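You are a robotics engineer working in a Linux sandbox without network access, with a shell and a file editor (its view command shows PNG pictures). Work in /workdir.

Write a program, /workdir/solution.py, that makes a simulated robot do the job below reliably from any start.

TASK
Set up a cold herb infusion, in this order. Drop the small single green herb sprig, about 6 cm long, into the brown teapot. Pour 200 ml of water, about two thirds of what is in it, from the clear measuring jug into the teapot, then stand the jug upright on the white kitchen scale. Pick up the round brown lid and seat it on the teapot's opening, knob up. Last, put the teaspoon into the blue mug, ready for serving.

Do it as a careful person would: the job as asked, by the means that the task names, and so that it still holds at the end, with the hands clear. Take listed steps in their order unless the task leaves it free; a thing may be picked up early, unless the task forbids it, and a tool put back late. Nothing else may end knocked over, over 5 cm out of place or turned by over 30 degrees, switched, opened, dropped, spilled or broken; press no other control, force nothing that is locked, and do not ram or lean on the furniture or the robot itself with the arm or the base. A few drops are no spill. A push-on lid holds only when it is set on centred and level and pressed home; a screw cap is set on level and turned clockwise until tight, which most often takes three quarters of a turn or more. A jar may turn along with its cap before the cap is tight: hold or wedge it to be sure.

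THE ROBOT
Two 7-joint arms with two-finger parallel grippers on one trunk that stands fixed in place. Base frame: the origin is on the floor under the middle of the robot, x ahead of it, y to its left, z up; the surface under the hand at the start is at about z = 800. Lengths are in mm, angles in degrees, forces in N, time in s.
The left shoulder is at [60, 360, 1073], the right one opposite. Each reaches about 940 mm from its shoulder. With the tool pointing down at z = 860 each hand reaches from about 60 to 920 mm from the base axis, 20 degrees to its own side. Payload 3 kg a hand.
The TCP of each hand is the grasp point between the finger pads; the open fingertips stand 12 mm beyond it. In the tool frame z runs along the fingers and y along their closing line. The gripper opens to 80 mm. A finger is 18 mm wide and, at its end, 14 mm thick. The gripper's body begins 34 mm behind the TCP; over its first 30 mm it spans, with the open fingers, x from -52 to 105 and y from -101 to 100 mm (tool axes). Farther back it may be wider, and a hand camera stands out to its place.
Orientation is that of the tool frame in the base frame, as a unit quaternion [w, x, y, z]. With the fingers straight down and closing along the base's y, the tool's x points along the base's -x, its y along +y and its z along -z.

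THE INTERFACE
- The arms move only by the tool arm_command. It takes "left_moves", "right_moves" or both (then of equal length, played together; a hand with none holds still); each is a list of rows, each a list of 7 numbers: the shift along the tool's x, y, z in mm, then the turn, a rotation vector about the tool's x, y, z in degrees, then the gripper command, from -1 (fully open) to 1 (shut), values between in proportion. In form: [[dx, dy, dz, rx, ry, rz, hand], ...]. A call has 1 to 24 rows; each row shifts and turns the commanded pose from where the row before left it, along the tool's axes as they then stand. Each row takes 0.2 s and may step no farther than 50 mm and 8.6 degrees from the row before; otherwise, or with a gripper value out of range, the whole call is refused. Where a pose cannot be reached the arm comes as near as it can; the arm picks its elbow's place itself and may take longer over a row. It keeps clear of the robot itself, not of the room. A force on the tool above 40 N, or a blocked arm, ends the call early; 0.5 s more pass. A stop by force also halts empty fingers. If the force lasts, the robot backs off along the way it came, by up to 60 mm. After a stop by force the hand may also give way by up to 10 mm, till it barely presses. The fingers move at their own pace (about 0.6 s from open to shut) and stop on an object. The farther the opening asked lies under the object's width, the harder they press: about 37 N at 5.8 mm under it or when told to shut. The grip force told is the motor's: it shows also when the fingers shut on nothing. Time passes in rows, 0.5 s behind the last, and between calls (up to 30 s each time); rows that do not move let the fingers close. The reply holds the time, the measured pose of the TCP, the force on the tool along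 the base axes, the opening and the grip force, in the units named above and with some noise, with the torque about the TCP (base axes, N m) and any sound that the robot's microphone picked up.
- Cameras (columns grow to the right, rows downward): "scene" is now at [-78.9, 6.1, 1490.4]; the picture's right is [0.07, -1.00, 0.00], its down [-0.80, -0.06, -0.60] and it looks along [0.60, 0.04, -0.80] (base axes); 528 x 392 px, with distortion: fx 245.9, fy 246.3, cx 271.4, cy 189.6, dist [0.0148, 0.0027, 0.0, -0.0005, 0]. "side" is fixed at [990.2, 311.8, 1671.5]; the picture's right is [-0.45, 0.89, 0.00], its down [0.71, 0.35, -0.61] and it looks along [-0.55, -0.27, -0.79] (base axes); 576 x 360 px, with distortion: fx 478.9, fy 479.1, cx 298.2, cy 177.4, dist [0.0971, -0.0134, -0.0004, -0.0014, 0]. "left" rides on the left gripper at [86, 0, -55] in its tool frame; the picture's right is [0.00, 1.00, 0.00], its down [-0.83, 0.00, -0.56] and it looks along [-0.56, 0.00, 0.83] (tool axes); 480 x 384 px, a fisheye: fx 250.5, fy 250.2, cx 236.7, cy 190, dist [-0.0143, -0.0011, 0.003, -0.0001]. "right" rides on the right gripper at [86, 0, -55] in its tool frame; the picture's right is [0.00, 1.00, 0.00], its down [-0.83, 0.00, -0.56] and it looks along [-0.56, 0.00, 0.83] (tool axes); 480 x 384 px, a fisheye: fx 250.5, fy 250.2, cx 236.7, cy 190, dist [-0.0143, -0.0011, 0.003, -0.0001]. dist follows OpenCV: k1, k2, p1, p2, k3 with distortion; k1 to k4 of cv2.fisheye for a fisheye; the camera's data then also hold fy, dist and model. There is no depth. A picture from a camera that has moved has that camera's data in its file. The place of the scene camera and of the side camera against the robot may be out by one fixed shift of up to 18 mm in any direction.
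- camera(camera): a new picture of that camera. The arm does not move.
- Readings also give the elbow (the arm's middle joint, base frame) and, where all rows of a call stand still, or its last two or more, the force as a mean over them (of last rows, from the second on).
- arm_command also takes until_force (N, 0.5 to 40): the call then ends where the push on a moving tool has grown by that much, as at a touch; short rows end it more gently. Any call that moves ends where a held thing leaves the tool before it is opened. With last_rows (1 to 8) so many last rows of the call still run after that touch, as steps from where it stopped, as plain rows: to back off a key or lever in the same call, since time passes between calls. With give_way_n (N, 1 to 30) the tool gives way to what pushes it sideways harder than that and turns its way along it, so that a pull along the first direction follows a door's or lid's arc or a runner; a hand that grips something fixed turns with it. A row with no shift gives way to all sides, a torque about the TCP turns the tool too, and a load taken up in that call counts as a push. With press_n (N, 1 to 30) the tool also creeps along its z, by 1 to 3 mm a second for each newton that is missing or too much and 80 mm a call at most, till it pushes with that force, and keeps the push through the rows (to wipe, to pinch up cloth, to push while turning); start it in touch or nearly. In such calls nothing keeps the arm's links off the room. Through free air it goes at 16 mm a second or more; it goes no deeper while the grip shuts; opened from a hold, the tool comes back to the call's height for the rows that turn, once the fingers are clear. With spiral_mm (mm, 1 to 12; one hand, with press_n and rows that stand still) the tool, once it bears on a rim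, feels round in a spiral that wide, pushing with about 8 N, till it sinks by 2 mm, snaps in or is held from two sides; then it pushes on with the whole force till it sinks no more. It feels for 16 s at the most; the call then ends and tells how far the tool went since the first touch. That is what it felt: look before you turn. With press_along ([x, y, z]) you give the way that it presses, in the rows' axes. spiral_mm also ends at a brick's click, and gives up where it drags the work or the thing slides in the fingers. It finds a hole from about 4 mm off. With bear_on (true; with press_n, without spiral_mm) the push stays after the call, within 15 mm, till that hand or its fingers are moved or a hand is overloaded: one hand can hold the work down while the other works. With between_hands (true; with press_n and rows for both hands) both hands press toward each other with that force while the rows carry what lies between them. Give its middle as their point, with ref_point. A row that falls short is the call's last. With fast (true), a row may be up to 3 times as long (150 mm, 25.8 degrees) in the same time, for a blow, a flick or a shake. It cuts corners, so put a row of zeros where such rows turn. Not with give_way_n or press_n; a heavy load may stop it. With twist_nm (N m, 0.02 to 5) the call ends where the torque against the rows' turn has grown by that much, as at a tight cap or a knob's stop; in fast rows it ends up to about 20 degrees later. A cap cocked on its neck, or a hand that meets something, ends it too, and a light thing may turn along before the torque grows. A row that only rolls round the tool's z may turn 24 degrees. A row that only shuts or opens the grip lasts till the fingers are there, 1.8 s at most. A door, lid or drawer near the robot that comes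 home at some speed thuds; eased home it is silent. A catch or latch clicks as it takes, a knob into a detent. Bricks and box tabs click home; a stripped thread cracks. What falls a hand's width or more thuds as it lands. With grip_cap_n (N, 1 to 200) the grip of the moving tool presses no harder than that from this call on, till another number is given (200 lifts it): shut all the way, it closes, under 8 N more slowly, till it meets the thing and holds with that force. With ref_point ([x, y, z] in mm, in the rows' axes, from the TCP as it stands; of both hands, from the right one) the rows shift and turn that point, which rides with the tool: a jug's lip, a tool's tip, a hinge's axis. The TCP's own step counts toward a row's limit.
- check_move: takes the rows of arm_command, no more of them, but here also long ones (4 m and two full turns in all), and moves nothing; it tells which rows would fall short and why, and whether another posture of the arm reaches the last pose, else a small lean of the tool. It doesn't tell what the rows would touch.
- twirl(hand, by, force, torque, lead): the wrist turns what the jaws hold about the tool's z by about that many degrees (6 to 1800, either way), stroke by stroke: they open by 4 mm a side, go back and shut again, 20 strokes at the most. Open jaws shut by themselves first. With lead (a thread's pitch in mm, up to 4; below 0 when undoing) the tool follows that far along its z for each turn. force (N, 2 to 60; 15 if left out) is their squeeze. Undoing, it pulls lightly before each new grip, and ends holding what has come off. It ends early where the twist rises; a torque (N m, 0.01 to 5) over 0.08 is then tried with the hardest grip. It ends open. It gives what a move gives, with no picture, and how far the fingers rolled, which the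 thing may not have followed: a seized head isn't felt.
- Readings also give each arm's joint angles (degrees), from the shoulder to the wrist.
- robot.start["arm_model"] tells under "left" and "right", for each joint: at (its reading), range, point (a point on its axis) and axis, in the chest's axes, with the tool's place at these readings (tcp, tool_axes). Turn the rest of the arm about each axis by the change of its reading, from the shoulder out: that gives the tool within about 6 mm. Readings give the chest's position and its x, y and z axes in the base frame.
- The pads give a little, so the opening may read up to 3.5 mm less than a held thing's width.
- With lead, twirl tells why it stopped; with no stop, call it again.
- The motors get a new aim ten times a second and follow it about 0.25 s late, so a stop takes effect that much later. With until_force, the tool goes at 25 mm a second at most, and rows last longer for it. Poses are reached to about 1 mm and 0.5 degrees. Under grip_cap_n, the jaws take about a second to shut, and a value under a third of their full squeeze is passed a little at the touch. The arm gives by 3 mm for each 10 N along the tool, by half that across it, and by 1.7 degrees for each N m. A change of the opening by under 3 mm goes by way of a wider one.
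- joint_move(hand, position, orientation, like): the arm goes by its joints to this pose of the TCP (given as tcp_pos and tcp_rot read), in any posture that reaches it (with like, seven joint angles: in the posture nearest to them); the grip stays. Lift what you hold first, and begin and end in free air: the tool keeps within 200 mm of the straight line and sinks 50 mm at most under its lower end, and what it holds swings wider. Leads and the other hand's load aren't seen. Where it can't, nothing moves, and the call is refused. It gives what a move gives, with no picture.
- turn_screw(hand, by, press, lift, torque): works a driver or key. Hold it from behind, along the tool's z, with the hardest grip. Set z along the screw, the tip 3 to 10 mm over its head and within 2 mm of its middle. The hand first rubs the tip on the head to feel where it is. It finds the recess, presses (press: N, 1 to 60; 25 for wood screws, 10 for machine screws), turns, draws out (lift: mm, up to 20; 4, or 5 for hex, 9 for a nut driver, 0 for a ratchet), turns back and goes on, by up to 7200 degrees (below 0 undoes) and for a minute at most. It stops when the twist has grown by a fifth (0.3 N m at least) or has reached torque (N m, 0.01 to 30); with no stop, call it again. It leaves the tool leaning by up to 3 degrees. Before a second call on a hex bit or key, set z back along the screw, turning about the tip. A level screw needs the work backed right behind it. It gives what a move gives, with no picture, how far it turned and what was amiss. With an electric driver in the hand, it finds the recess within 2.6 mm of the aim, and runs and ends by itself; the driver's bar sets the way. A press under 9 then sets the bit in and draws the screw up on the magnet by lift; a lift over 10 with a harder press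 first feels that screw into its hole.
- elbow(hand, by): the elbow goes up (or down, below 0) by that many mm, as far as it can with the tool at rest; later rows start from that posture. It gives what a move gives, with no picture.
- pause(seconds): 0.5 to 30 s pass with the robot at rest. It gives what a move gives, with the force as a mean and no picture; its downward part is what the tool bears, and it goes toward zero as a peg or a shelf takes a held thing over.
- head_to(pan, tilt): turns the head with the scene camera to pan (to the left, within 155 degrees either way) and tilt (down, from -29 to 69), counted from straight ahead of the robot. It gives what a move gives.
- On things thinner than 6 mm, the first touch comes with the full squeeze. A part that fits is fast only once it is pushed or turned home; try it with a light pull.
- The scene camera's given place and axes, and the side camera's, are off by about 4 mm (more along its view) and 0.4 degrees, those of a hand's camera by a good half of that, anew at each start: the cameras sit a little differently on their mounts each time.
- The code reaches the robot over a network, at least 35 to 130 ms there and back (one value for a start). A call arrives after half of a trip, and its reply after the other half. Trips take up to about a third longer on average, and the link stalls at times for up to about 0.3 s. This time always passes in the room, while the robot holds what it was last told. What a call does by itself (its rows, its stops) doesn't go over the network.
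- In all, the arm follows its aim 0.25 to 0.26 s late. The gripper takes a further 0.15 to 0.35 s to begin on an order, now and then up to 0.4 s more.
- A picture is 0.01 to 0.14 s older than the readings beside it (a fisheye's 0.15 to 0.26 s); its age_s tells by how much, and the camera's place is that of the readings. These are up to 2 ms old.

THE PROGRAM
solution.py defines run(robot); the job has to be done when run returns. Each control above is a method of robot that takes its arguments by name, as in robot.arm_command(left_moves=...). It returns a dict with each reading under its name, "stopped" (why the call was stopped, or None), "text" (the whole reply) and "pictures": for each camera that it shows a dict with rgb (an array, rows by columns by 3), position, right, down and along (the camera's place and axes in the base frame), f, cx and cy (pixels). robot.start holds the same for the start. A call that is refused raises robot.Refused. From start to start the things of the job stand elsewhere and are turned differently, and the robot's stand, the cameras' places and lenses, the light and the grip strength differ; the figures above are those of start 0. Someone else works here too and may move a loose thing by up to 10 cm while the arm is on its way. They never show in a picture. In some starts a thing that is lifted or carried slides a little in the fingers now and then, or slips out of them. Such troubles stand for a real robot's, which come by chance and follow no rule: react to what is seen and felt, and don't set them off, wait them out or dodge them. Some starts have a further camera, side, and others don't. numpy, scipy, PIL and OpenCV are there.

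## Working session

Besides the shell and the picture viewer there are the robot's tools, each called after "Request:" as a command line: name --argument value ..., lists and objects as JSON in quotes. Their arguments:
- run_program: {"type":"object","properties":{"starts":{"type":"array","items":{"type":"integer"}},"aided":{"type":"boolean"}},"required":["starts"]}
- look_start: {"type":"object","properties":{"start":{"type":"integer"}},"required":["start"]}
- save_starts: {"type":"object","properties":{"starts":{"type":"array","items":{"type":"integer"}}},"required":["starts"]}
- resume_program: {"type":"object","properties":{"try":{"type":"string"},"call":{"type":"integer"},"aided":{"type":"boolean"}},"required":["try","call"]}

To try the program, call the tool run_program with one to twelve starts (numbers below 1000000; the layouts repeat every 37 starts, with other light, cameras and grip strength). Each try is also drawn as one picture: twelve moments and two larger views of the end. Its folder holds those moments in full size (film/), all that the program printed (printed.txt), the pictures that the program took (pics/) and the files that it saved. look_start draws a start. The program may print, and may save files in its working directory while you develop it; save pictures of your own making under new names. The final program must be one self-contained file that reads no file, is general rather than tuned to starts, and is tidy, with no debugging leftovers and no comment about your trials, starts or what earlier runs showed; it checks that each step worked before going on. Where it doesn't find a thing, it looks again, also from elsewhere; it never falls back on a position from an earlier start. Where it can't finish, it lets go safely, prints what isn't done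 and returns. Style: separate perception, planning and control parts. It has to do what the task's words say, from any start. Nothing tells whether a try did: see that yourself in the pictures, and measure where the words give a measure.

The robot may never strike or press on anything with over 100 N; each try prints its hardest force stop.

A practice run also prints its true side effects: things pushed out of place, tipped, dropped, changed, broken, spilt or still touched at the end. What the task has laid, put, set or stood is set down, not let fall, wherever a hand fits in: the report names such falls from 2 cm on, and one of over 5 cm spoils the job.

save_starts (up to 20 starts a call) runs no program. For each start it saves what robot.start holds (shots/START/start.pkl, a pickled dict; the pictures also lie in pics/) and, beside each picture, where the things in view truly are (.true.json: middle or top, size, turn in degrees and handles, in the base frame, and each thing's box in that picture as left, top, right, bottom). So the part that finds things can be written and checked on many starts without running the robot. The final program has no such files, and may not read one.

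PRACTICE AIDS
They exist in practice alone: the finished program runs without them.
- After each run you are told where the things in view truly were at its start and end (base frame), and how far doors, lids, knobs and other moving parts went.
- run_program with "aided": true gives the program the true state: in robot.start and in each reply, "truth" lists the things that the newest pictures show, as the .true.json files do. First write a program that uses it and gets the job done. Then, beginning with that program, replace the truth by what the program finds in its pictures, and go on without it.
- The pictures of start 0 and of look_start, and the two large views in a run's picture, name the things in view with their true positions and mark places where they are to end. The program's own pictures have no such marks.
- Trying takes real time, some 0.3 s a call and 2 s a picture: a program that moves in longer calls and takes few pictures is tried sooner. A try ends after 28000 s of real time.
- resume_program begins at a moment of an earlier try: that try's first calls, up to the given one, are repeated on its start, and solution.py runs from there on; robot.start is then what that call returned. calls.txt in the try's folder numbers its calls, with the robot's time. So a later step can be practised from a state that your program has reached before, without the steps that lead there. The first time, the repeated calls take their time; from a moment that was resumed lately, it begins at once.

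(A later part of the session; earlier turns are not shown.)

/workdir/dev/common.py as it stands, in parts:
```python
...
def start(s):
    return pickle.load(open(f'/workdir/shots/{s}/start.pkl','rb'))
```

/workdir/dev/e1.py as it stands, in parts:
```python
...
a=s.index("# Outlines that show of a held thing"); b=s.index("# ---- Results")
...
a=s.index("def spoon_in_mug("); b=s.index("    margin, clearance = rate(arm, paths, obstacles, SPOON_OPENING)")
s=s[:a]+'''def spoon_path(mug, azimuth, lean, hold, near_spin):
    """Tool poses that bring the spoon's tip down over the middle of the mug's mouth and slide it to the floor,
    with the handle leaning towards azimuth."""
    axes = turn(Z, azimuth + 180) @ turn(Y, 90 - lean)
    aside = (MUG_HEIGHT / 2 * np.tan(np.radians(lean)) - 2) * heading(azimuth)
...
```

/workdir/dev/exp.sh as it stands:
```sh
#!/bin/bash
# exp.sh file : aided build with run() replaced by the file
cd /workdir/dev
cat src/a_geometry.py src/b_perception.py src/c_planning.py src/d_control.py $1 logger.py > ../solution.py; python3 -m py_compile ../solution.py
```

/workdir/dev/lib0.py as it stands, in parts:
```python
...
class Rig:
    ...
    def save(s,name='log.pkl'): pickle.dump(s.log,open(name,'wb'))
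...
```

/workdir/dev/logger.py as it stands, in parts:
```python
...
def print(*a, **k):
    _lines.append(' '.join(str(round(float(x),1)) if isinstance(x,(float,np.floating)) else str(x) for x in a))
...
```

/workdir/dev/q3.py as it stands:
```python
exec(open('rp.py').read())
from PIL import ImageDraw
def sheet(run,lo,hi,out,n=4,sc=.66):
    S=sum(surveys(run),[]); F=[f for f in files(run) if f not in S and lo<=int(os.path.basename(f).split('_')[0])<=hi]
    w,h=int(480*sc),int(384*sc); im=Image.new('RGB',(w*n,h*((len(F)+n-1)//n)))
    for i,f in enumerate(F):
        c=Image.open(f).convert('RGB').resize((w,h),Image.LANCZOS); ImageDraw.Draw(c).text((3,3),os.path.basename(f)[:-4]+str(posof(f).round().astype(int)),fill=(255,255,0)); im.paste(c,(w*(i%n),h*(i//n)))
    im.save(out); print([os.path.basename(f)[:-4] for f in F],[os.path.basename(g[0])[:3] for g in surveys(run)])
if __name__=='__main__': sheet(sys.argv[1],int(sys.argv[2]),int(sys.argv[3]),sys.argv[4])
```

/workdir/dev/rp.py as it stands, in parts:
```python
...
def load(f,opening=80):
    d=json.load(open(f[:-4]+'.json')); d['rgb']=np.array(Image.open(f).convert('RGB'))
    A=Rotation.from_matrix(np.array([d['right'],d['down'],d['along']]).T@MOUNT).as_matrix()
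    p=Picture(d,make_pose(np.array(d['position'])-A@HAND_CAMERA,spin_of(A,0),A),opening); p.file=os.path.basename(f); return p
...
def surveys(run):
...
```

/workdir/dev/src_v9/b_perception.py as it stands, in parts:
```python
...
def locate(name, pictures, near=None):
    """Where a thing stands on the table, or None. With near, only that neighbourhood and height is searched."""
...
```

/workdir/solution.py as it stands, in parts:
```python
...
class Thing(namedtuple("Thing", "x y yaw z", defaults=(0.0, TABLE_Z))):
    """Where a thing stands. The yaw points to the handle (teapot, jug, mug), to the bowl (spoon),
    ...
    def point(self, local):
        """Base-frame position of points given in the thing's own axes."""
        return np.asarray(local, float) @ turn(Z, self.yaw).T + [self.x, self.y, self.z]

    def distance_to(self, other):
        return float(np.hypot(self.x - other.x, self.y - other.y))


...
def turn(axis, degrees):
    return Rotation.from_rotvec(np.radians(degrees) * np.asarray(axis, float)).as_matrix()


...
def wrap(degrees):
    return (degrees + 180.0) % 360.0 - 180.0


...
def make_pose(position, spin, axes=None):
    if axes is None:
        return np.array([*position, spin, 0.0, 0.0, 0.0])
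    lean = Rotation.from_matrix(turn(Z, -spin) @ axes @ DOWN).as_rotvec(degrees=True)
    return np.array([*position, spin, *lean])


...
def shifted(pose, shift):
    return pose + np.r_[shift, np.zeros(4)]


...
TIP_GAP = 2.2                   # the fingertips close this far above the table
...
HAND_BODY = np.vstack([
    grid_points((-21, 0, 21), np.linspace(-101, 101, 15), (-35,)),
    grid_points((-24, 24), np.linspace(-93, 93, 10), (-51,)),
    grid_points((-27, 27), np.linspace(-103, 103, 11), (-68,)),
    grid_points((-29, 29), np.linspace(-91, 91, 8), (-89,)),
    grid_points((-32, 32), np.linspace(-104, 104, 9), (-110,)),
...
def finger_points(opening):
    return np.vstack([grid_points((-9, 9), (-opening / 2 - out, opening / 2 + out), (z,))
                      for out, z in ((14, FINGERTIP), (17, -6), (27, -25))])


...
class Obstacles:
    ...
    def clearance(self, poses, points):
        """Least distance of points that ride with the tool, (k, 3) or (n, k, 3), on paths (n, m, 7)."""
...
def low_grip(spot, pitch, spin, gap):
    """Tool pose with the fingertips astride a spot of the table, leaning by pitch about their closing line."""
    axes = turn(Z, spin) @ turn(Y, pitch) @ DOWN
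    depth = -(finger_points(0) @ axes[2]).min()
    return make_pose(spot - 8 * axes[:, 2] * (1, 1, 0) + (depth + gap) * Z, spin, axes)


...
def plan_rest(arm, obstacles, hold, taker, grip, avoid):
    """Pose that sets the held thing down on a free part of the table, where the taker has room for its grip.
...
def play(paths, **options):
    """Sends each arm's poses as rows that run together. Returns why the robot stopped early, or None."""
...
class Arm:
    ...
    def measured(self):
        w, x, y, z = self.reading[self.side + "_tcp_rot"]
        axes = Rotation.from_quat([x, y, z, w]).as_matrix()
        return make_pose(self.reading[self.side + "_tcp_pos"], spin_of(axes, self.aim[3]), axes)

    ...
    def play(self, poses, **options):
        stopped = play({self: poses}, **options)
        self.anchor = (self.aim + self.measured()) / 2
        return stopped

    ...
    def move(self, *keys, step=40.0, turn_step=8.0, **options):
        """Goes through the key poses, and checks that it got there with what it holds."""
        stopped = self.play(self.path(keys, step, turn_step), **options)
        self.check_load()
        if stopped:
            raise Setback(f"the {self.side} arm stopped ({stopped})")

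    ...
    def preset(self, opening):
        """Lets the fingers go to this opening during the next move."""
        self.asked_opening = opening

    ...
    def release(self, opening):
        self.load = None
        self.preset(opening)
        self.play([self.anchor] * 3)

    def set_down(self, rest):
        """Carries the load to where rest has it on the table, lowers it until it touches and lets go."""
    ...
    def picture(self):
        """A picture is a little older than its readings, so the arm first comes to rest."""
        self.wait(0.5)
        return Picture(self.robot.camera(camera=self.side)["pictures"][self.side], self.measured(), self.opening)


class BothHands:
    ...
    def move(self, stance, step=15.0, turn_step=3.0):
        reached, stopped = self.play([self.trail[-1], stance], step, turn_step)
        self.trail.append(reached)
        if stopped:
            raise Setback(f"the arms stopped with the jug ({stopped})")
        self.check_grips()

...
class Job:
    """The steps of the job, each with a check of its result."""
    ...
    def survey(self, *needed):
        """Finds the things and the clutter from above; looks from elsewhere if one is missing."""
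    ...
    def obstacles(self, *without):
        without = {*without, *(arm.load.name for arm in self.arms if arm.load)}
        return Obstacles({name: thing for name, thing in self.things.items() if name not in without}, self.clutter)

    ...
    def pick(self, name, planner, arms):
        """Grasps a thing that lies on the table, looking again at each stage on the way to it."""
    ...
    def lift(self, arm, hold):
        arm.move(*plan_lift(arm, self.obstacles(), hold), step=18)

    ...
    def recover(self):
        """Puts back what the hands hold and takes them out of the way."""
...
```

View /workdir/dev/v.png

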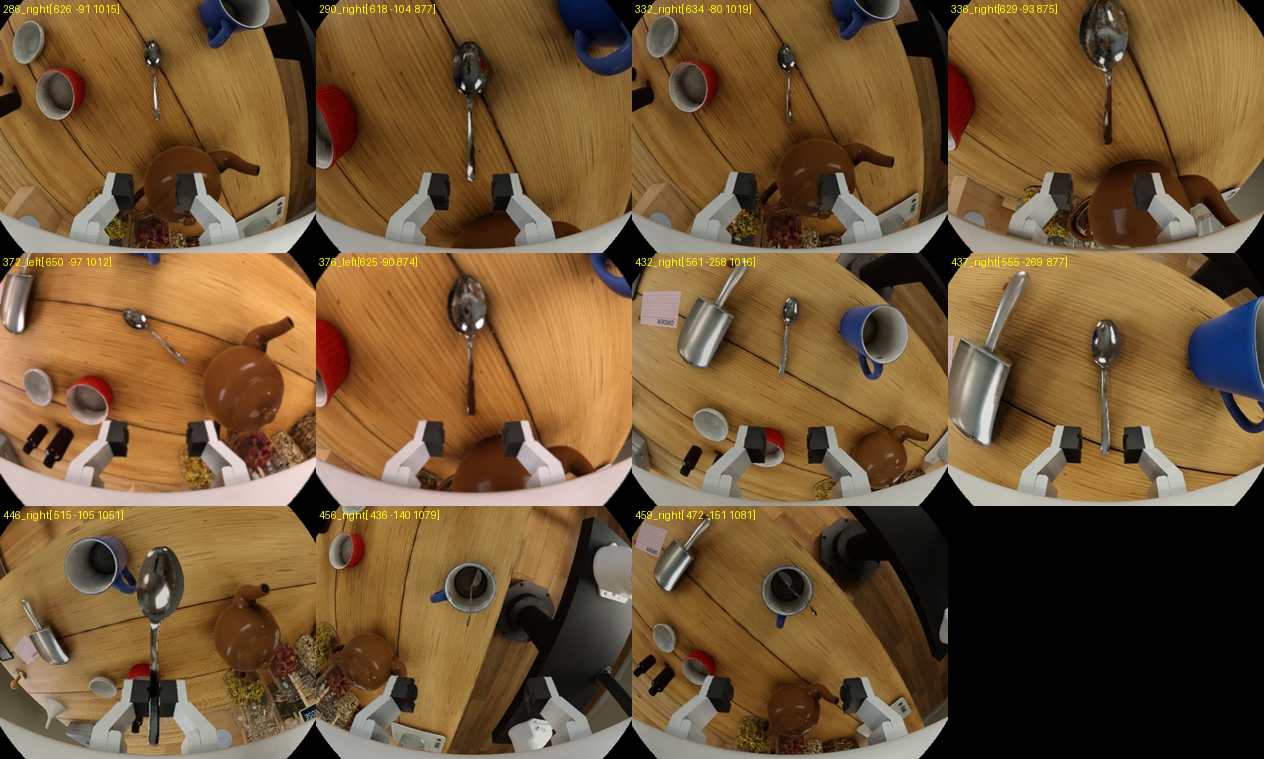

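View /workdir/runs/046_start228/film.png

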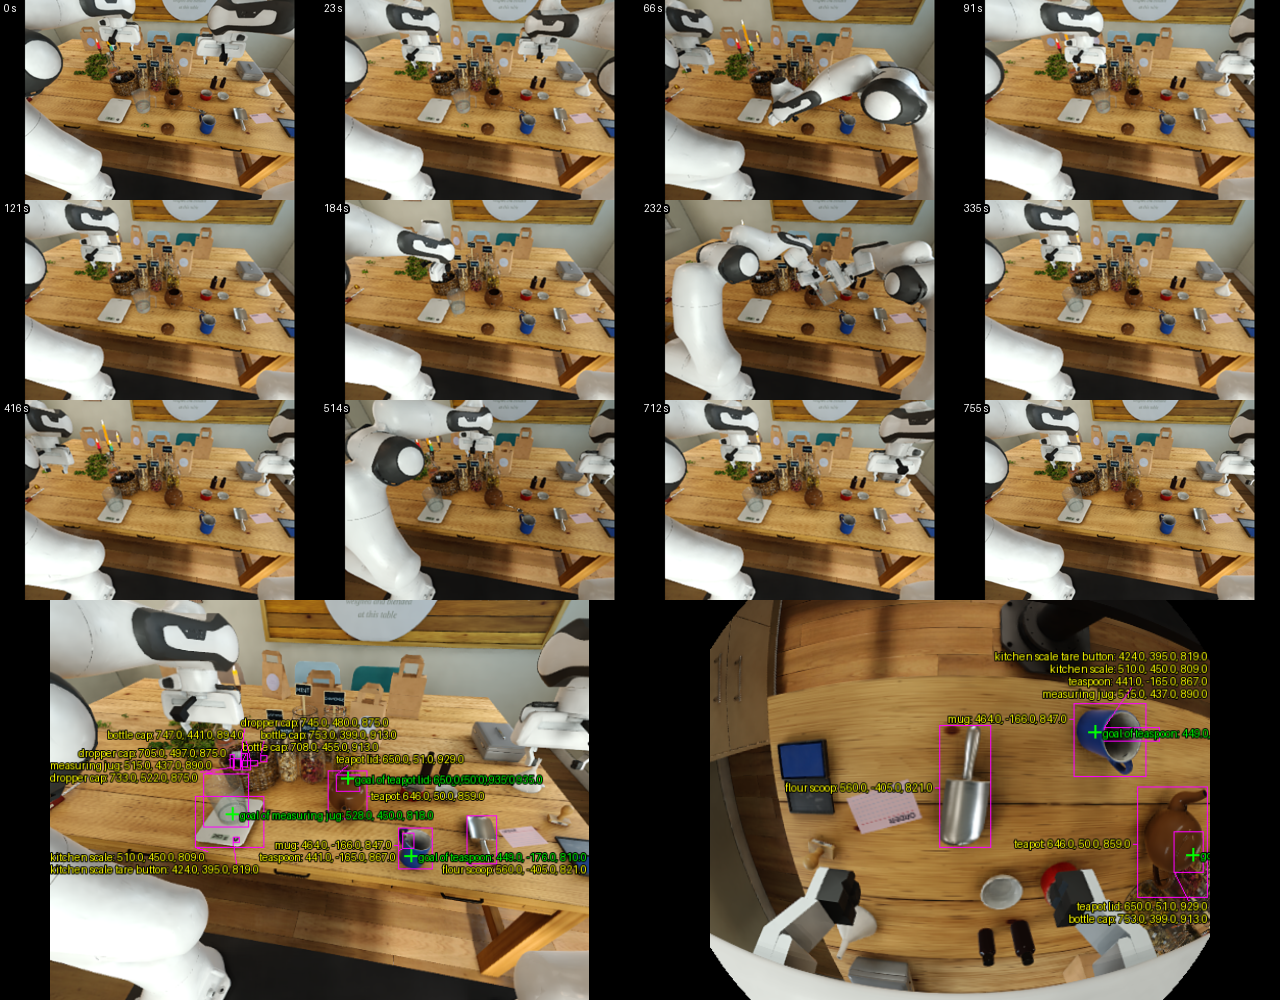

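```bash
cd /workdir/dev; python3 - <<'EOF'
exec(open('q3.py').read().split("if __name__")[0])
sheet('046_start234',0,95,'/tmp/a.png',5,.53); sheet('046_start236',0,135,'/tmp/b.png',5,.53); sheet('046_start237',255,470,'/tmp/c.png',5,.53)
ims=[np.array(Image.open(f'/tmp/{k}.png')) for k in 'abc']; Image.fromarray(np.vstack(ims)).save('v.png')
EOF
```

```text
['000_left', '000_right', '037_right', '043_right', '059_right', '063_right'] ['005', '069', '134', '235', '297']
['000_left', '000_right', '039_right', '044_right', '060_right', '064_right', '102_left', '107_left', '119_left', '128_left'] ['006', '070', '135', '256', '315', '366']
['270_right', '275_right', '311_right', '315_right', '356_right', '362_right', '407_left', '410_left', '413_left', '416_left', '421_right', '424_right', '427_right', '430_right', '435_right', '439_right', '449_right', '460_right'] ['005', '072', '179', '241', '282', '328', '380']
```

View /workdir/dev/v.png

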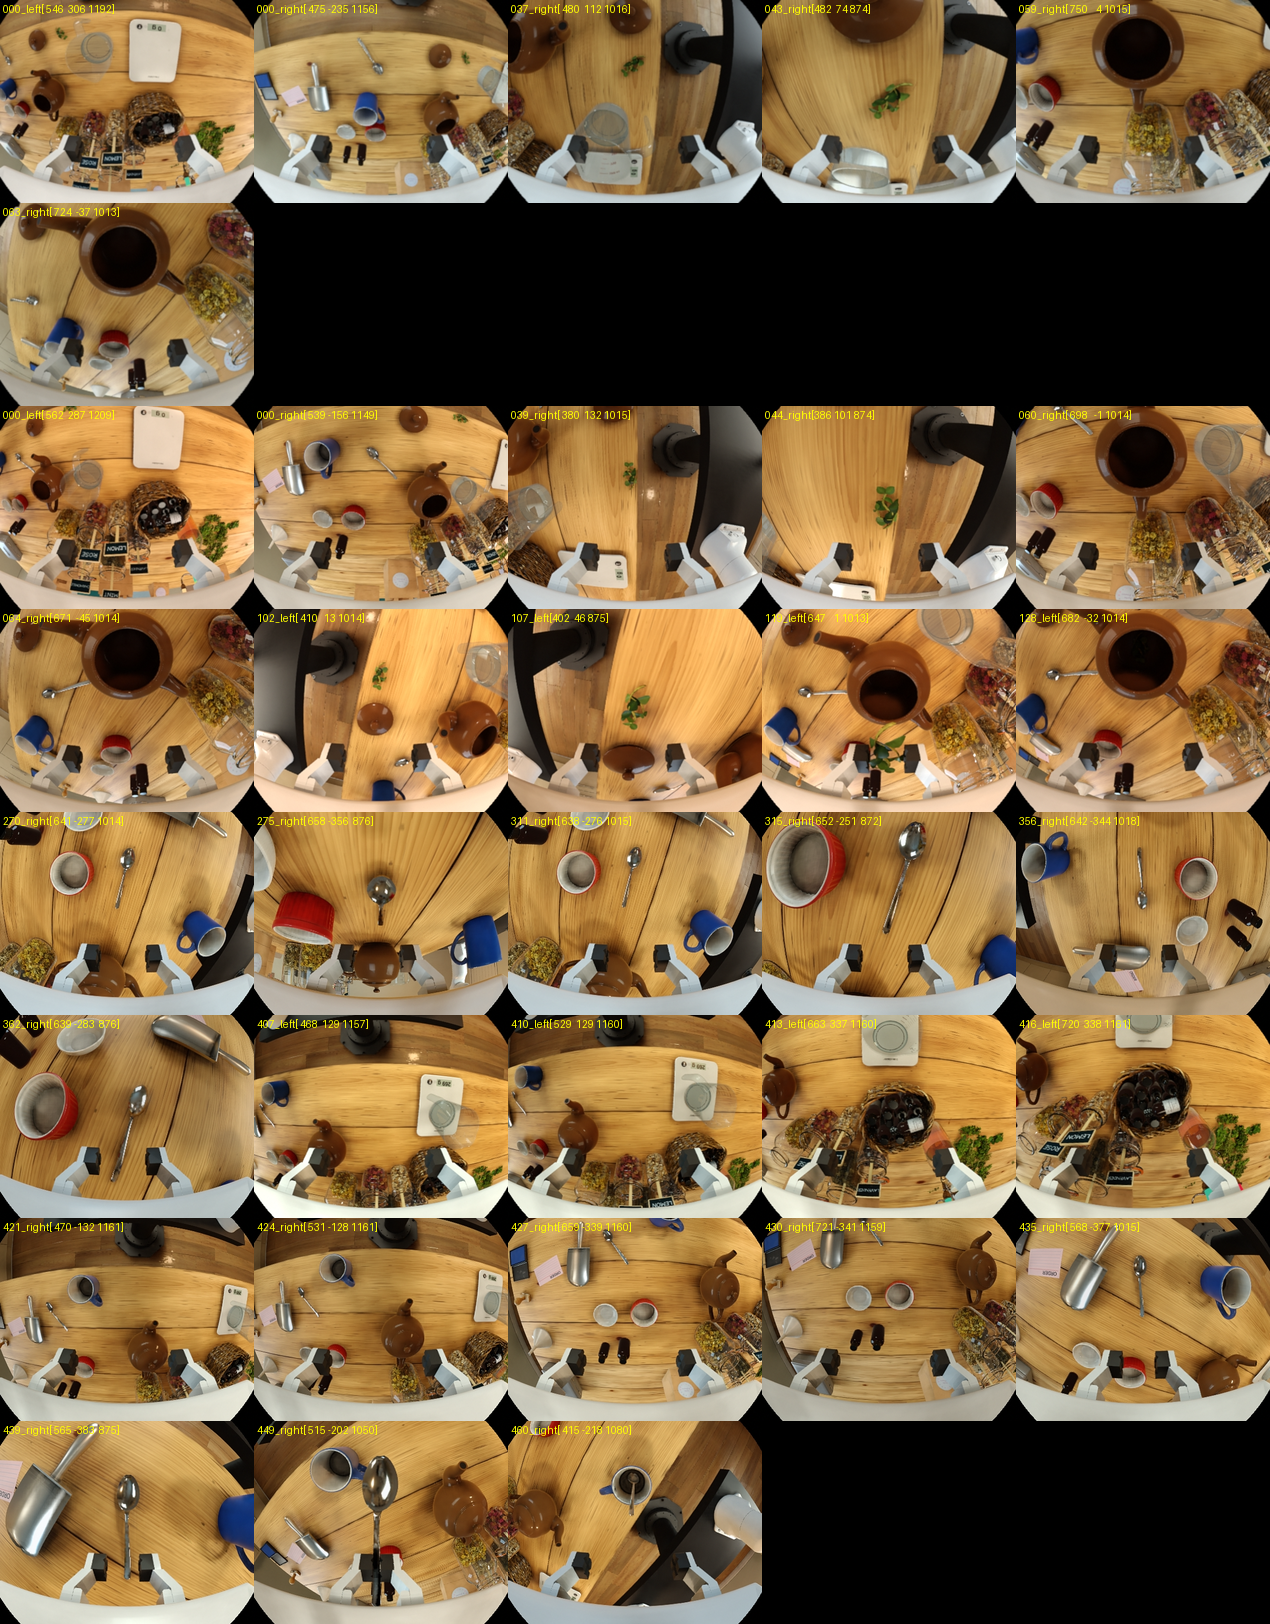

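```bash
cd /workdir/dev; cat exp_sprig.py; ls ../runs | cut -c1-3 | uniq -c | tail -14 | paste - - - - - - -; grep -l "exp_sprig\|def _sprig" ../runs/03*/solution.py 2>/dev/null | head -3
```

```text
def run(robot):
    job=Job(robot); job.survey("sprig")
    res=[]
    for pitch,skew in ((15,0),(-15,15),(15,45),(-15,-30),(30,0),(15,-60),(-30,30),(45,0),(-15,0),(15,30),(0,60),(15,90)):
        def planner(arms,ob,s):
            options=[(low_grip(s.point((0,0,0)),pitch,spin,0 if pitch else TIP_GAP),0) for spin in spins_like(s.yaw+skew,180)]
            return best_grasp(arms,ob,options,54 if abs(skew)<20 else 76)
        try:
            arm,_=job.pick("sprig",planner,[job.left]); z=arm.measured()[2]; w=arm.opening
            arm.move(shifted(arm.aim,30*Z),step=12); arm.lower(shifted(arm.load.rest,3*Z)); arm.release(arm.load.opening); arm.rise()
            res.append('p%d s%d z%.1f w%.0f'%(pitch,skew,z,w))
        except Setback as e:
            res.append('p%d s%d %s'%(pitch,skew,str(e)[-28:])); job.recover()
            if 'room' not in str(e): job.survey("sprig")
    print('; '.join(res))
      2 033	      2 034	      8 035	      1 036	      4 037	     10 038	     10 039
     12 040	     10 041	      4 042	      2 043	      2 044	      1 045	     12 046
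```

```bash
cd /workdir/dev; cat > exp_flick.py <<'EOF'

def run(robot):
    import pickle
    job=Job(robot); job.survey("sprig"); rng=np.random.default_rng(int(robot.start['left_tcp_pos'][0]*10))
    arm,hold=job.pick('sprig',plan_sprig_grasp,job.arms); job.lift(arm,hold)
    rest=plan_rest(arm,job.obstacles(),hold,arm,lambda s,spin:low_grip(s.point((0,0,0)),0,spin,TIP_GAP),None)
    arm.set_down(rest); arm.move(shifted(arm.aim,20*Z)); arm.picture(); res=[]
    def now():
        t=TRUE['marjoram sprig']; return Thing(*t['centre'][:2],t['yaw']),t['centre'][2]
    O=job.obstacles('sprig'); H=np.vstack([HAND_BODY,finger_points(76)])
    try:
        for n in range(42):
            s,z=now()
            for _ in range(30):
                along,across,skew=rng.uniform(-12,12),rng.uniform(-3,3),rng.uniform(-45,45); gap=rng.choice([2.2,0.8]); cap=n%2
                spin=s.yaw+skew; spin=rest[3]+(spin-rest[3]+90)%180-90
                pose=low_grip(s.point((along,across,0)),0,spin,gap)
                if O.clearance(pose[None,None],H)[0]>5: break
            else: print('stuck'); break
            if z<790: print('fell'); break
            arm.preset(54 if abs(skew)<20 else 76)
            arm.move(shifted(arm.aim,20*Z),shifted(pose,20*Z),shifted(pose,10*Z),shifted(pose,3*Z),pose)
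            m=arm.measured(); f=arm.reading[arm.side+'_wrist_force'][2]; arm.preset(0); w1=-1; t0=arm.reading['time']
            if cap: arm.play([arm.anchor]*2,grip_cap_n=4); w1=arm.opening; s1=now()[0]
            arm.play([arm.anchor]*3,grip_cap_n=200); w=arm.opening; s2=now()[0]
            res.append(dict(along=along,across=across,skew=skew,gap=gap,cap=cap,z=m[2],f=f,w1=w1,w=w,d1=s1.distance_to(s) if cap else -1,d=(s2.point((0,0,0))-s.point((0,0,0)))@turn(Z,s.yaw),turn=wrap(s2.yaw-s.yaw),t=arm.reading['time']-t0,force=arm.reading[arm.side+'_grip_force'],true=(m[:3]-s.point((0,0,0)))@turn(Z,s.yaw)))
            if w>2 and (np.hypot(*(pose-rest)[:2])>20 or abs(spin-rest[3])>30):
                back=make_pose((*rest[:2],pose[2]+.5),rest[3]); arm.move(shifted(pose,4*Z),shifted(back,4*Z),back)
            arm.release(60)
    except Setback as e: print(e)
    pickle.dump(res,open('res.pkl','wb')); print(len(res),[(r['cap'],int(r['along']),int(r['skew'])) for r in res if r['w']<2])
    job.recover()
EOF
./exp.sh exp_flick.py; echo "TAIL=250" >> ../solution.py
```

```text
(no output)
```

Request:
run_program --starts '[264,330,230,229,234,235]' --aided true

```text
start 264: the program crashed; ended at 54 s after 36 calls; force stops 0; side effects: none; picture: runs/047_start264/film.png
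truly, at the start (base frame, mm): marjoram sprig middle [467.0, 302.0, 806.0], turned 115.0 degrees; teapot middle [696.0, 50.0, 859.0], turned 0.0 degrees; measuring jug middle [652.0, 247.0, 872.0], turned 98.0 degrees; kitchen scale pan top [578.0, 450.0, 818.0], turned -90.0 degrees; teapot lid middle [503.0, 57.0, 820.0], turned 94.0 degrees; teaspoon middle [617.0, -112.0, 807.0], turned -31.0 degrees; mug middle [546.0, -258.0, 847.0], turned 107.0 degrees
truly, at the end (base frame, mm): marjoram sprig middle [473.0, 233.0, 806.0], turned 106.0 degrees; teapot middle [696.0, 50.0, 859.0], turned 0.0 degrees; measuring jug middle [652.0, 247.0, 872.0], turned 98.0 degrees; kitchen scale pan top [578.0, 450.0, 818.0], turned -90.0 degrees; teapot lid middle [503.0, 57.0, 820.0], turned 94.0 degrees; teaspoon middle [617.0, -112.0, 807.0], turned -31.0 degrees; mug middle [546.0, -258.0, 847.0], turned 107.0 degrees; kitchen scale tare button middle [474.0, 395.0, 819.0], slid to -0.0 (shut 0.0, open 2.0); kitchen scale middle [560.0, 450.0, 809.0], turned -90.0 degrees; bottle drawer middle [652.0, 210.0, 678.0], slid to 0.0 (shut 0.0, open 310.0); oil bottle middle [758.0, 455.0, 863.0], turned 3.0 degrees; bottle cap middle [758.0, 455.0, 913.0], turned 3.0 degrees; dropper cap middle [755.0, 497.0, 875.0], turned -117.0 degrees; dropper bottle middle [755.0, 497.0, 853.0], turned -117.0 degrees; oil bottle middle [803.0, 399.0, 863.0], turned 162.0 degrees; rose jar clasp middle [804.0, 212.0, 910.0], turned to 9.0 degrees (shut 184.0, open 9.0)
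truly, parts that move: kitchen scale tare button slides from 0 (shut) to 2 (open) mm: -0 at the start, -0 to -0 on the way, -0 at the end; rose jar clasp turns from 184 (shut) to 9 (open) degrees: 9 at the start, 9 to 9 on the way, 9 at the end; chamomile jar clasp turns from 184 (shut) to 9 (open) degrees: 9 at the start, 9 to 9 on the way, 9 at the end; rose jar lid turns from 0 (shut) to 221 (open) degrees: 221 at the start, 221 to 221 on the way, 221 at the end; bottle drawer slides from 0 (shut) to 310 (open) mm: 0 at the start, 0 to 0 on the way, 0 at the end

Traceback (most recent call last):
  File "solution.py", line 2145, in run
    try: _run(spy)
         ~~~~^^^^^
  File "solution.py", line 2079, in run
    arm,hold=job.pick('sprig',plan_sprig_grasp,job.arms); job.lift(arm,hold)
             ~~~~~~~~^^^^^^^^^^^^^^^^^^^^^^^^^^^^^^^^^^^
  File "solution.py", line 1706, in pick
    thing = planned_for if grasp.hidden else self.confirm(name, arm.picture())
                                             ~~~~~~~~~~~~^^^^^^^^^^^^^^^^^^^^^
  File "solution.py", line 1645, in confirm
    raise Setback(f"the {name} is {moved:.0f} mm from where it was")
<run_path>.Setback: the sprig is 68 mm from where it was

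start 330: the program ran to its end; ended at 415 s after 212 calls; force stops 1, the hardest at 40 N; side effects: teapot was pushed out of place; picture: runs/047_start330/film.png
truly, at the start (base frame, mm): marjoram sprig middle [472.0, 259.0, 806.0], turned 155.0 degrees; teapot middle [696.0, 0.0, 859.0], turned 0.0 degrees; measuring jug middle [665.0, 193.0, 872.0], turned 38.0 degrees; kitchen scale pan top [578.0, 400.0, 818.0], turned -90.0 degrees; teapot lid middle [456.0, 167.0, 820.0], turned -85.0 degrees; teaspoon middle [475.0, -283.0, 807.0], turned 40.0 degrees; mug middle [680.0, -308.0, 847.0], turned -24.0 degrees; kitchen scale tare button middle [474.0, 345.0, 819.0], slid to -0.0 (shut 0.0, open 2.0); kitchen scale middle [560.0, 400.0, 809.0], turned -90.0 degrees; bottle cap middle [758.0, 405.0, 913.0], turned 3.0 degrees
truly, at the end (base frame, mm): marjoram sprig middle [519.0, 53.0, 806.0], turned 128.0 degrees; teapot middle [688.0, 19.0, 859.0], turned 36.0 degrees; measuring jug middle [665.0, 193.0, 872.0], turned 38.0 degrees; kitchen scale pan top [578.0, 400.0, 818.0], turned -90.0 degrees; teapot lid middle [456.0, 167.0, 820.0], turned -85.0 degrees; teaspoon middle [475.0, -283.0, 807.0], turned 40.0 degrees; mug middle [680.0, -308.0, 847.0], turned -24.0 degrees; kitchen scale tare button middle [474.0, 345.0, 819.0], slid to -0.0 (shut 0.0, open 2.0); kitchen scale middle [560.0, 400.0, 809.0], turned -90.0 degrees; bottle cap middle [758.0, 405.0, 913.0], turned 3.0 degrees; flour scoop middle [610.0, -455.0, 821.0], turned 174.0 degrees; dropper cap middle [755.0, 447.0, 875.0], turned -117.0 degrees; dropper cap middle [783.0, 472.0, 875.0], turned -134.0 degrees; dropper cap middle [795.0, 430.0, 875.0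], turned 73.0 degrees; bottle cap middle [803.0, 349.0, 913.0], turned 162.0 degrees; bottle cap middle [797.0, 391.0, 894.0], turned 108.0 degrees
truly, parts that move: kitchen scale tare button slides from 0 (shut) to 2 (open) mm: -0 at the start, -0 to -0 on the way, -0 at the end; rose jar clasp turns from 184 (shut) to 9 (open) degrees: 9 at the start, 9 to 9 on the way, 9 at the end; chamomile jar clasp turns from 184 (shut) to 9 (open) degrees: 9 at the start, 9 to 9 on the way, 9 at the end; rose jar lid turns from 0 (shut) to 221 (open) degrees: 221 at the start, 221 to 221 on the way, 221 at the end; bottle drawer slides from 0 (shut) to 310 (open) mm: 0 at the start, 0 to 0 on the way, 0 at the end
42 [(1, 0, -25), (0, 11, -37)]

start 230: the program ran to its end; ended at 245 s after 125 calls; force stops 0; side effects: none; picture: runs/047_start230/film.png
truly, at the start (base frame, mm): marjoram sprig middle [481.0, 94.0, 806.0], turned 171.0 degrees; teapot middle [696.0, -50.0, 859.0], turned 0.0 degrees; measuring jug middle [648.0, 169.0, 872.0], turned -1.0 degrees; kitchen scale pan top [578.0, 350.0, 818.0], turned -90.0 degrees; teapot lid middle [492.0, -52.0, 820.0], turned -68.0 degrees; teaspoon middle [519.0, -235.0, 807.0], turned 60.0 degrees; mug middle [618.0, -384.0, 847.0], turned 91.0 degrees; lemon sign middle [844.0, 210.0, 928.0], turned -84.0 degrees; rose jar clasp middle [804.0, 112.0, 910.0], turned to 9.0 degrees (shut 184.0, open 9.0); kitchen scale tare button middle [474.0, 295.0, 819.0], slid to -0.0 (shut 0.0, open 2.0); bottle cap middle [757.0, 355.0, 913.0], turned 3.0 degrees; bottle cap middle [803.0, 299.0, 913.0], turned 162.0 degrees; rose sign middle [883.0, 122.0, 929.0], turned -90.0 degrees; kitchen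 scale middle [560.0, 350.0, 809.0], turned -90.0 degrees; bottle cap middle [797.0, 341.0, 894.0], turned 108.0 degrees; dropper cap middle [755.0, 397.0, 875.0], turned -117.0 degrees
truly, at the end (base frame, mm): marjoram sprig middle [518.0, 23.0, 806.0], turned -20.0 degrees; teapot middle [696.0, -50.0, 859.0], turned 0.0 degrees; measuring jug middle [648.0, 169.0, 872.0], turned -1.0 degrees; kitchen scale pan top [578.0, 350.0, 818.0], turned -90.0 degrees; teapot lid middle [492.0, -52.0, 820.0], turned -68.0 degrees; teaspoon middle [519.0, -235.0, 807.0], turned 60.0 degrees; mug middle [618.0, -384.0, 847.0], turned 91.0 degrees; kitchen scale middle [560.0, 350.0, 809.0], turned -90.0 degrees; bottle cap middle [757.0, 355.0, 913.0], turned 3.0 degrees; kitchen scale tare button middle [474.0, 295.0, 819.0], slid to -0.0 (shut 0.0, open 2.0); dropper cap middle [755.0, 397.0, 875.0], turned -117.0 degrees; flour scoop middle [610.0, -505.0, 821.0], turned 174.0 degrees; dropper cap middle [783.0, 422.0, 875.0], turned -134.0 degrees; dropper cap middle [795.0, 380.0, 875.0], turned 73.0 degrees; bottle cap middle [797.0, 341.0, 894.0], turned 108.0 degrees; dropper bottle middle [755.0, 397.0, 853.0], turned -117.0 degrees
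truly, parts that move: rose jar clasp turns from 184 (shut) to 9 (open) degrees: 9 at the start, 9 to 9 on the way, 9 at the end; kitchen scale tare button slides from 0 (shut) to 2 (open) mm: -0 at the start, -0 to -0 on the way, -0 at the end; chamomile jar clasp turns from 184 (shut) to 9 (open) degrees: 9 at the start, 9 to 9 on the way, 9 at the end; lavender jar clasp turns from 184 (shut) to 9 (open) degrees: 9 at the start, 9 to 9 on the way, 9 at the end; bottle drawer slides from 0 (shut) to 310 (open) mm: 0 at the start, 0 to 0 on the way, 0 at the end
stuck | 19 [(1, 1, -44), (0, 0, 42)]

start 229: the program ran to its end; ended at 167 s after 98 calls; force stops 0; side effects: none; picture: runs/047_start229/film.png
truly, at the start (base frame, mm): marjoram sprig middle [460.0, 48.0, 806.0], turned -27.0 degrees; teapot middle [696.0, 0.0, 859.0], turned 0.0 degrees; measuring jug middle [610.0, 195.0, 872.0], turned -90.0 degrees; kitchen scale pan top [578.0, 400.0, 818.0], turned -90.0 degrees; teapot lid middle [468.0, -69.0, 820.0], turned -157.0 degrees; teaspoon middle [550.0, -170.0, 807.0], turned 0.0 degrees; mug middle [594.0, -277.0, 847.0], turned -166.0 degrees; kitchen scale tare button middle [474.0, 345.0, 819.0], slid to -0.0 (shut 0.0, open 2.0); bottle cap middle [758.0, 405.0, 913.0], turned 3.0 degrees; lemon sign middle [844.0, 260.0, 928.0], turned -84.0 degrees; kitchen scale middle [560.0, 400.0, 809.0], turned -90.0 degrees; bottle cap middle [803.0, 349.0, 913.0], turned 162.0 degrees; rose jar clasp middle [804.0, 162.0, 910.0], turned to 9.0 degrees (shut 184.0, open 9.0); dropper cap middle [755.0, 447.0, 875.0], turned -117.0 degrees; bottle cap middle [797.0, 391.0, 894.0], turned 108.0 degrees; oil bottle middle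 [758.0, 405.0, 863.0], turned 3.0 degrees
truly, at the end (base frame, mm): marjoram sprig middle [542.0, 50.0, 806.0], turned -10.0 degrees; teapot middle [696.0, 0.0, 859.0], turned 0.0 degrees; measuring jug middle [610.0, 195.0, 872.0], turned -90.0 degrees; kitchen scale pan top [578.0, 400.0, 818.0], turned -90.0 degrees; teapot lid middle [468.0, -69.0, 820.0], turned -157.0 degrees; teaspoon middle [550.0, -170.0, 807.0], turned 0.0 degrees; mug middle [594.0, -277.0, 847.0], turned -166.0 degrees; kitchen scale tare button middle [474.0, 345.0, 819.0], slid to -0.0 (shut 0.0, open 2.0); kitchen scale middle [560.0, 400.0, 809.0], turned -90.0 degrees; bottle cap middle [758.0, 405.0, 913.0], turned 3.0 degrees; flour scoop middle [610.0, -455.0, 821.0], turned 174.0 degrees; dropper cap middle [755.0, 447.0, 875.0], turned -117.0 degrees; dropper cap middle [783.0, 472.0, 875.0], turned -134.0 degrees; dropper cap middle [795.0, 430.0, 875.0], turned 73.0 degrees; bottle cap middle [803.0, 349.0, 913.0], turned 162.0 degrees; bottle cap middle [797.0, 391.0, 894.0], turned 108.0 degrees
truly, parts that move: kitchen scale tare button slides from 0 (shut) to 2 (open) mm: -0 at the start, -0 to -0 on the way, -0 at the end; rose jar clasp turns from 184 (shut) to 9 (open) degrees: 9 at the start, 9 to 9 on the way, 9 at the end; chamomile jar clasp turns from 184 (shut) to 9 (open) degrees: 9 at the start, 9 to 9 on the way, 9 at the end; rose jar lid turns from 0 (shut) to 221 (open) degrees: 221 at the start, 221 to 221 on the way, 221 at the end; bottle drawer slides from 0 (shut) to 310 (open) mm: 0 at the start, 0 to 0 on the way, 0 at the end
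stuck | 13 []

start 234: the program crashed; ended at 52 s after 36 calls; force stops 0; side effects: none; picture: runs/047_start234/film.png
truly, at the start (base frame, mm): marjoram sprig middle [478.0, 75.0, 806.0], turned 38.0 degrees; teapot middle [696.0, 0.0, 859.0], turned 0.0 degrees; measuring jug middle [526.0, 207.0, 872.0], turned -166.0 degrees; kitchen scale pan top [578.0, 400.0, 818.0], turned -90.0 degrees; teapot lid middle [485.0, -34.0, 820.0], turned -22.0 degrees; teaspoon middle [498.0, -263.0, 807.0], turned 31.0 degrees; mug middle [676.0, -264.0, 847.0], turned 54.0 degrees; bottle cap middle [758.0, 405.0, 913.0], turned 3.0 degrees; lemon sign middle [844.0, 260.0, 928.0], turned -84.0 degrees; bottle cap middle [803.0, 349.0, 913.0], turned 162.0 degrees; kitchen scale tare button middle [474.0, 345.0, 819.0], slid to -0.0 (shut 0.0, open 2.0); dropper cap middle [755.0, 447.0, 875.0], turned -117.0 degrees; kitchen scale middle [560.0, 400.0, 809.0], turned -90.0 degrees; bottle cap middle [797.0, 391.0, 894.0], turned 108.0 degrees; dropper cap middle [795.0, 430.0, 875.0], turned 73.0 degrees; rose jar clasp middle [804.0, 162.0, 910.0], turned to 9.0 degrees (shut 184.0, open 9.0)
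truly, at the end (base frame, mm): marjoram sprig middle [546.0, 60.0, 806.0], turned 35.0 degrees; teapot middle [696.0, 0.0, 859.0], turned 0.0 degrees; measuring jug middle [526.0, 207.0, 872.0], turned -166.0 degrees; kitchen scale pan top [578.0, 400.0, 818.0], turned -90.0 degrees; teapot lid middle [485.0, -34.0, 820.0], turned -22.0 degrees; teaspoon middle [498.0, -263.0, 807.0], turned 31.0 degrees; mug middle [676.0, -264.0, 847.0], turned 54.0 degrees; bottle drawer middle [652.0, 160.0, 678.0], slid to 0.0 (shut 0.0, open 310.0); kitchen scale tare button middle [474.0, 345.0, 819.0], slid to -0.0 (shut 0.0, open 2.0); rose jar clasp middle [804.0, 162.0, 910.0], turned to 9.0 degrees (shut 184.0, open 9.0); kitchen scale middle [560.0, 400.0, 809.0], turned -90.0 degrees; rose jar middle [865.0, 165.0, 878.0], turned -90.0 degrees; lemon jar middle [841.0, 265.0, 876.0], turned -90.0 degrees; lemon sign middle [844.0, 260.0, 928.0], turned -84.0 degrees; rose sign middle [883.0, 172.0, 929.0], turned -90.0 degrees; oil bottle middle [803.0, 349.0, 863.0], turned 162.0 degrees
truly, parts that move: kitchen scale tare button slides from 0 (shut) to 2 (open) mm: -0 at the start, -0 to -0 on the way, -0 at the end; rose jar clasp turns from 184 (shut) to 9 (open) degrees: 9 at the start, 9 to 9 on the way, 9 at the end; chamomile jar clasp turns from 184 (shut) to 9 (open) degrees: 9 at the start, 9 to 9 on the way, 9 at the end; rose jar lid turns from 0 (shut) to 221 (open) degrees: 221 at the start, 221 to 221 on the way, 221 at the end; bottle drawer slides from 0 (shut) to 310 (open) mm: 0 at the start, 0 to 0 on the way, 0 at the end

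Traceback (most recent call last):
  File "solution.py", line 2145, in run
    try: _run(spy)
         ~~~~^^^^^
  File "solution.py", line 2079, in run
    arm,hold=job.pick('sprig',plan_sprig_grasp,job.arms); job.lift(arm,hold)
             ~~~~~~~~^^^^^^^^^^^^^^^^^^^^^^^^^^^^^^^^^^^
  File "solution.py", line 1706, in pick
    thing = planned_for if grasp.hidden else self.confirm(name, arm.picture())
                                             ~~~~~~~~~~~~^^^^^^^^^^^^^^^^^^^^^
  File "solution.py", line 1645, in confirm
    raise Setback(f"the {name} is {moved:.0f} mm from where it was")
<run_path>.Setback: the sprig is 70 mm from where it was

start 235: the program ran to its end; ended at 108 s after 60 calls; force stops 0; side effects: none; picture: runs/047_start235/film.png
truly, at the start (base frame, mm): marjoram sprig middle [433.0, 55.0, 806.0], turned -18.0 degrees; teapot middle [646.0, 0.0, 859.0], turned 0.0 degrees; measuring jug middle [560.0, 195.0, 872.0], turned -90.0 degrees; kitchen scale pan top [528.0, 400.0, 818.0], turned -90.0 degrees; teapot lid middle [414.0, -50.0, 820.0], turned 72.0 degrees; teaspoon middle [462.0, -224.0, 807.0], turned -77.0 degrees; mug middle [624.0, -261.0, 847.0], turned -165.0 degrees; lemon sign middle [794.0, 260.0, 928.0], turned -84.0 degrees; rose jar clasp middle [754.0, 162.0, 910.0], turned to 9.0 degrees (shut 184.0, open 9.0); rose sign middle [833.0, 172.0, 929.0], turned -90.0 degrees; bottle cap middle [753.0, 349.0, 913.0], turned 162.0 degrees; bottle cap middle [708.0, 405.0, 913.0], turned 3.0 degrees; bottle cap middle [747.0, 391.0, 894.0], turned 108.0 degrees; dropper cap middle [795.0, 348.0, 875.0], turned 160.0 degrees; lemon jar middle [791.0, 265.0, 876.0], turned -90.0 degrees;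 dropper cap middle [705.0, 447.0, 875.0], turned -117.0 degrees
truly, at the end (base frame, mm): marjoram sprig middle [507.0, 106.0, 806.0], turned 22.0 degrees; teapot middle [646.0, 0.0, 859.0], turned 0.0 degrees; measuring jug middle [560.0, 195.0, 872.0], turned -90.0 degrees; kitchen scale pan top [528.0, 400.0, 818.0], turned -90.0 degrees; teapot lid middle [414.0, -50.0, 820.0], turned 72.0 degrees; teaspoon middle [462.0, -224.0, 807.0], turned -77.0 degrees; mug middle [624.0, -261.0, 847.0], turned -165.0 degrees; bottle cap middle [708.0, 405.0, 913.0], turned 3.0 degrees; dropper cap middle [705.0, 447.0, 875.0], turned -117.0 degrees; kitchen scale middle [510.0, 400.0, 809.0], turned -90.0 degrees; flour scoop middle [560.0, -455.0, 821.0], turned 174.0 degrees; dropper cap middle [733.0, 472.0, 875.0], turned -134.0 degrees; kitchen scale tare button middle [424.0, 345.0, 819.0], slid to -0.0 (shut 0.0, open 2.0); dropper cap middle [745.0, 430.0, 875.0], turned 73.0 degrees; bottle cap middle [753.0, 349.0, 913.0], turned 162.0 degrees; bottle cap middle [747.0, 391.0, 894.0], turned 108.0 degrees
truly, parts that move: rose jar clasp turns from 184 (shut) to 9 (open) degrees: 9 at the start, 9 to 9 on the way, 9 at the end; kitchen scale tare button slides from 0 (shut) to 2 (open) mm: -0 at the start, -0 to -0 on the way, -0 at the end; chamomile jar clasp turns from 184 (shut) to 9 (open) degrees: 9 at the start, 9 to 9 on the way, 9 at the end; rose jar lid turns from 0 (shut) to 221 (open) degrees: 221 at the start, 221 to 221 on the way, 221 at the end; bottle drawer slides from 0 (shut) to 310 (open) mm: 0 at the start, 0 to 0 on the way, 0 at the end
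stuck | 2 [(1, -6, -19)]
```

```bash
cd /workdir/dev; python3 - <<'EOF'
import pickle,glob,numpy as np
R=[(f[17:20],r) for f in glob.glob('../runs/047_*/res.pkl') for r in pickle.load(open(f,'rb'))]
print(len(R))
for s,r in sorted(R,key=lambda x:abs(x[1]['skew'])):
    if r['w']<20 or np.hypot(*r['d'][:2])>7: print(s,'cap',r['cap'],'al%.0f sk%.0f gap%.1f z%.1f f%.1f w1 %.0f w%.0f d1 %.0f'%tuple(r[k] for k in('along','skew','gap','z','f','w1','w','d1')),r['d'][:2].round(),round(r['turn']))
for lo,hi in((0,15),(15,30),(30,46)):
    for cap in(0,1):
        x=[r for s,r in R if lo<=abs(r['skew'])<hi and r['cap']==cap]; print(lo,hi,cap,len(x),sum(r['w']<2 for r in x))
print({g:(sum(r['gap']==g for s,r in R),sum(r['gap']==g and r['w']<2 for s,r in R), max(r['f'] for s,r in R if r['gap']==g)) for g in(2.2,.8)})
EOF
python3 - <<'EOF'
exec(open('/workdir/dev/rp.py').read())
for run in('046_start234','046_start236'):
    for S in surveys(run)[:2]: print(run,np.round(locate('sprig',[load(f) for f in S[::2]])))
EOF
```

```text
76
229 cap 0 al-12 sk-3 gap2.2 z814.1 f-0.5 w1 -1 w26 d1 -1 [ 7. -5.] -12
230 cap 0 al-8 sk-14 gap0.8 z812.4 f-0.1 w1 -1 w27 d1 -1 [ 7. -3.] -25
230 cap 1 al-11 sk-15 gap0.8 z812.6 f0.4 w1 32 w26 d1 4 [ 5. -8.] -24
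235 cap 1 al-7 sk-19 gap0.8 z812.3 f0.3 w1 0 w0 d1 39 [ 37. -10.] -3
330 cap 1 al2 sk-20 gap0.8 z813.3 f0.4 w1 28 w28 d1 7 [-5.  5.] -22
230 cap 1 al-7 sk-21 gap0.8 z813.3 f0.1 w1 34 w26 d1 3 [ 6. -8.] -28
230 cap 0 al7 sk23 gap0.8 z812.7 f-0.3 w1 -1 w26 d1 -1 [-7. -4.] 28
330 cap 1 al8 sk24 gap2.2 z814.7 f0.4 w1 28 w27 d1 8 [ 1. -7.] 21
330 cap 1 al0 sk-26 gap2.2 z814.2 f0.2 w1 27 w0 d1 18 [23. -7.] -36
330 cap 0 al9 sk27 gap0.8 z812.9 f0.0 w1 -1 w26 d1 -1 [-6. -7.] 25
330 cap 0 al11 sk33 gap0.8 z812.3 f0.1 w1 -1 w27 d1 -1 [10. -2.] 32
330 cap 1 al9 sk35 gap2.2 z814.4 f-0.1 w1 27 w26 d1 11 [ -4. -10.] 39
330 cap 0 al11 sk-38 gap2.2 z813.8 f-0.2 w1 -1 w0 d1 -1 [-18.  41.] -80
330 cap 0 al-6 sk-38 gap0.8 z812.9 f0.9 w1 -1 w26 d1 -1 [  6. -11.] -41
230 cap 0 al0 sk42 gap2.2 z814.2 f-0.2 w1 -1 w0 d1 -1 [24. 28.] 108
230 cap 1 al1 sk-44 gap0.8 z813.0 f0.1 w1 0 w0 d1 37 [ 17. -33.] -106
0 15 0 21 0
0 15 1 18 0
15 30 0 13 0
15 30 1 12 2
30 46 0 5 2
30 46 1 7 1
{2.2: (np.int64(37), np.int64(3), 1.0), 0.8: (np.int64(39), np.int64(2), 4.6)}
046_start234 [ 479.   80. -140.  800.]
046_start234 [481. 121.  92. 800.]
046_start236 [382. 101.  92. 800.]
046_start236 [401.  42.  88. 800.]
```

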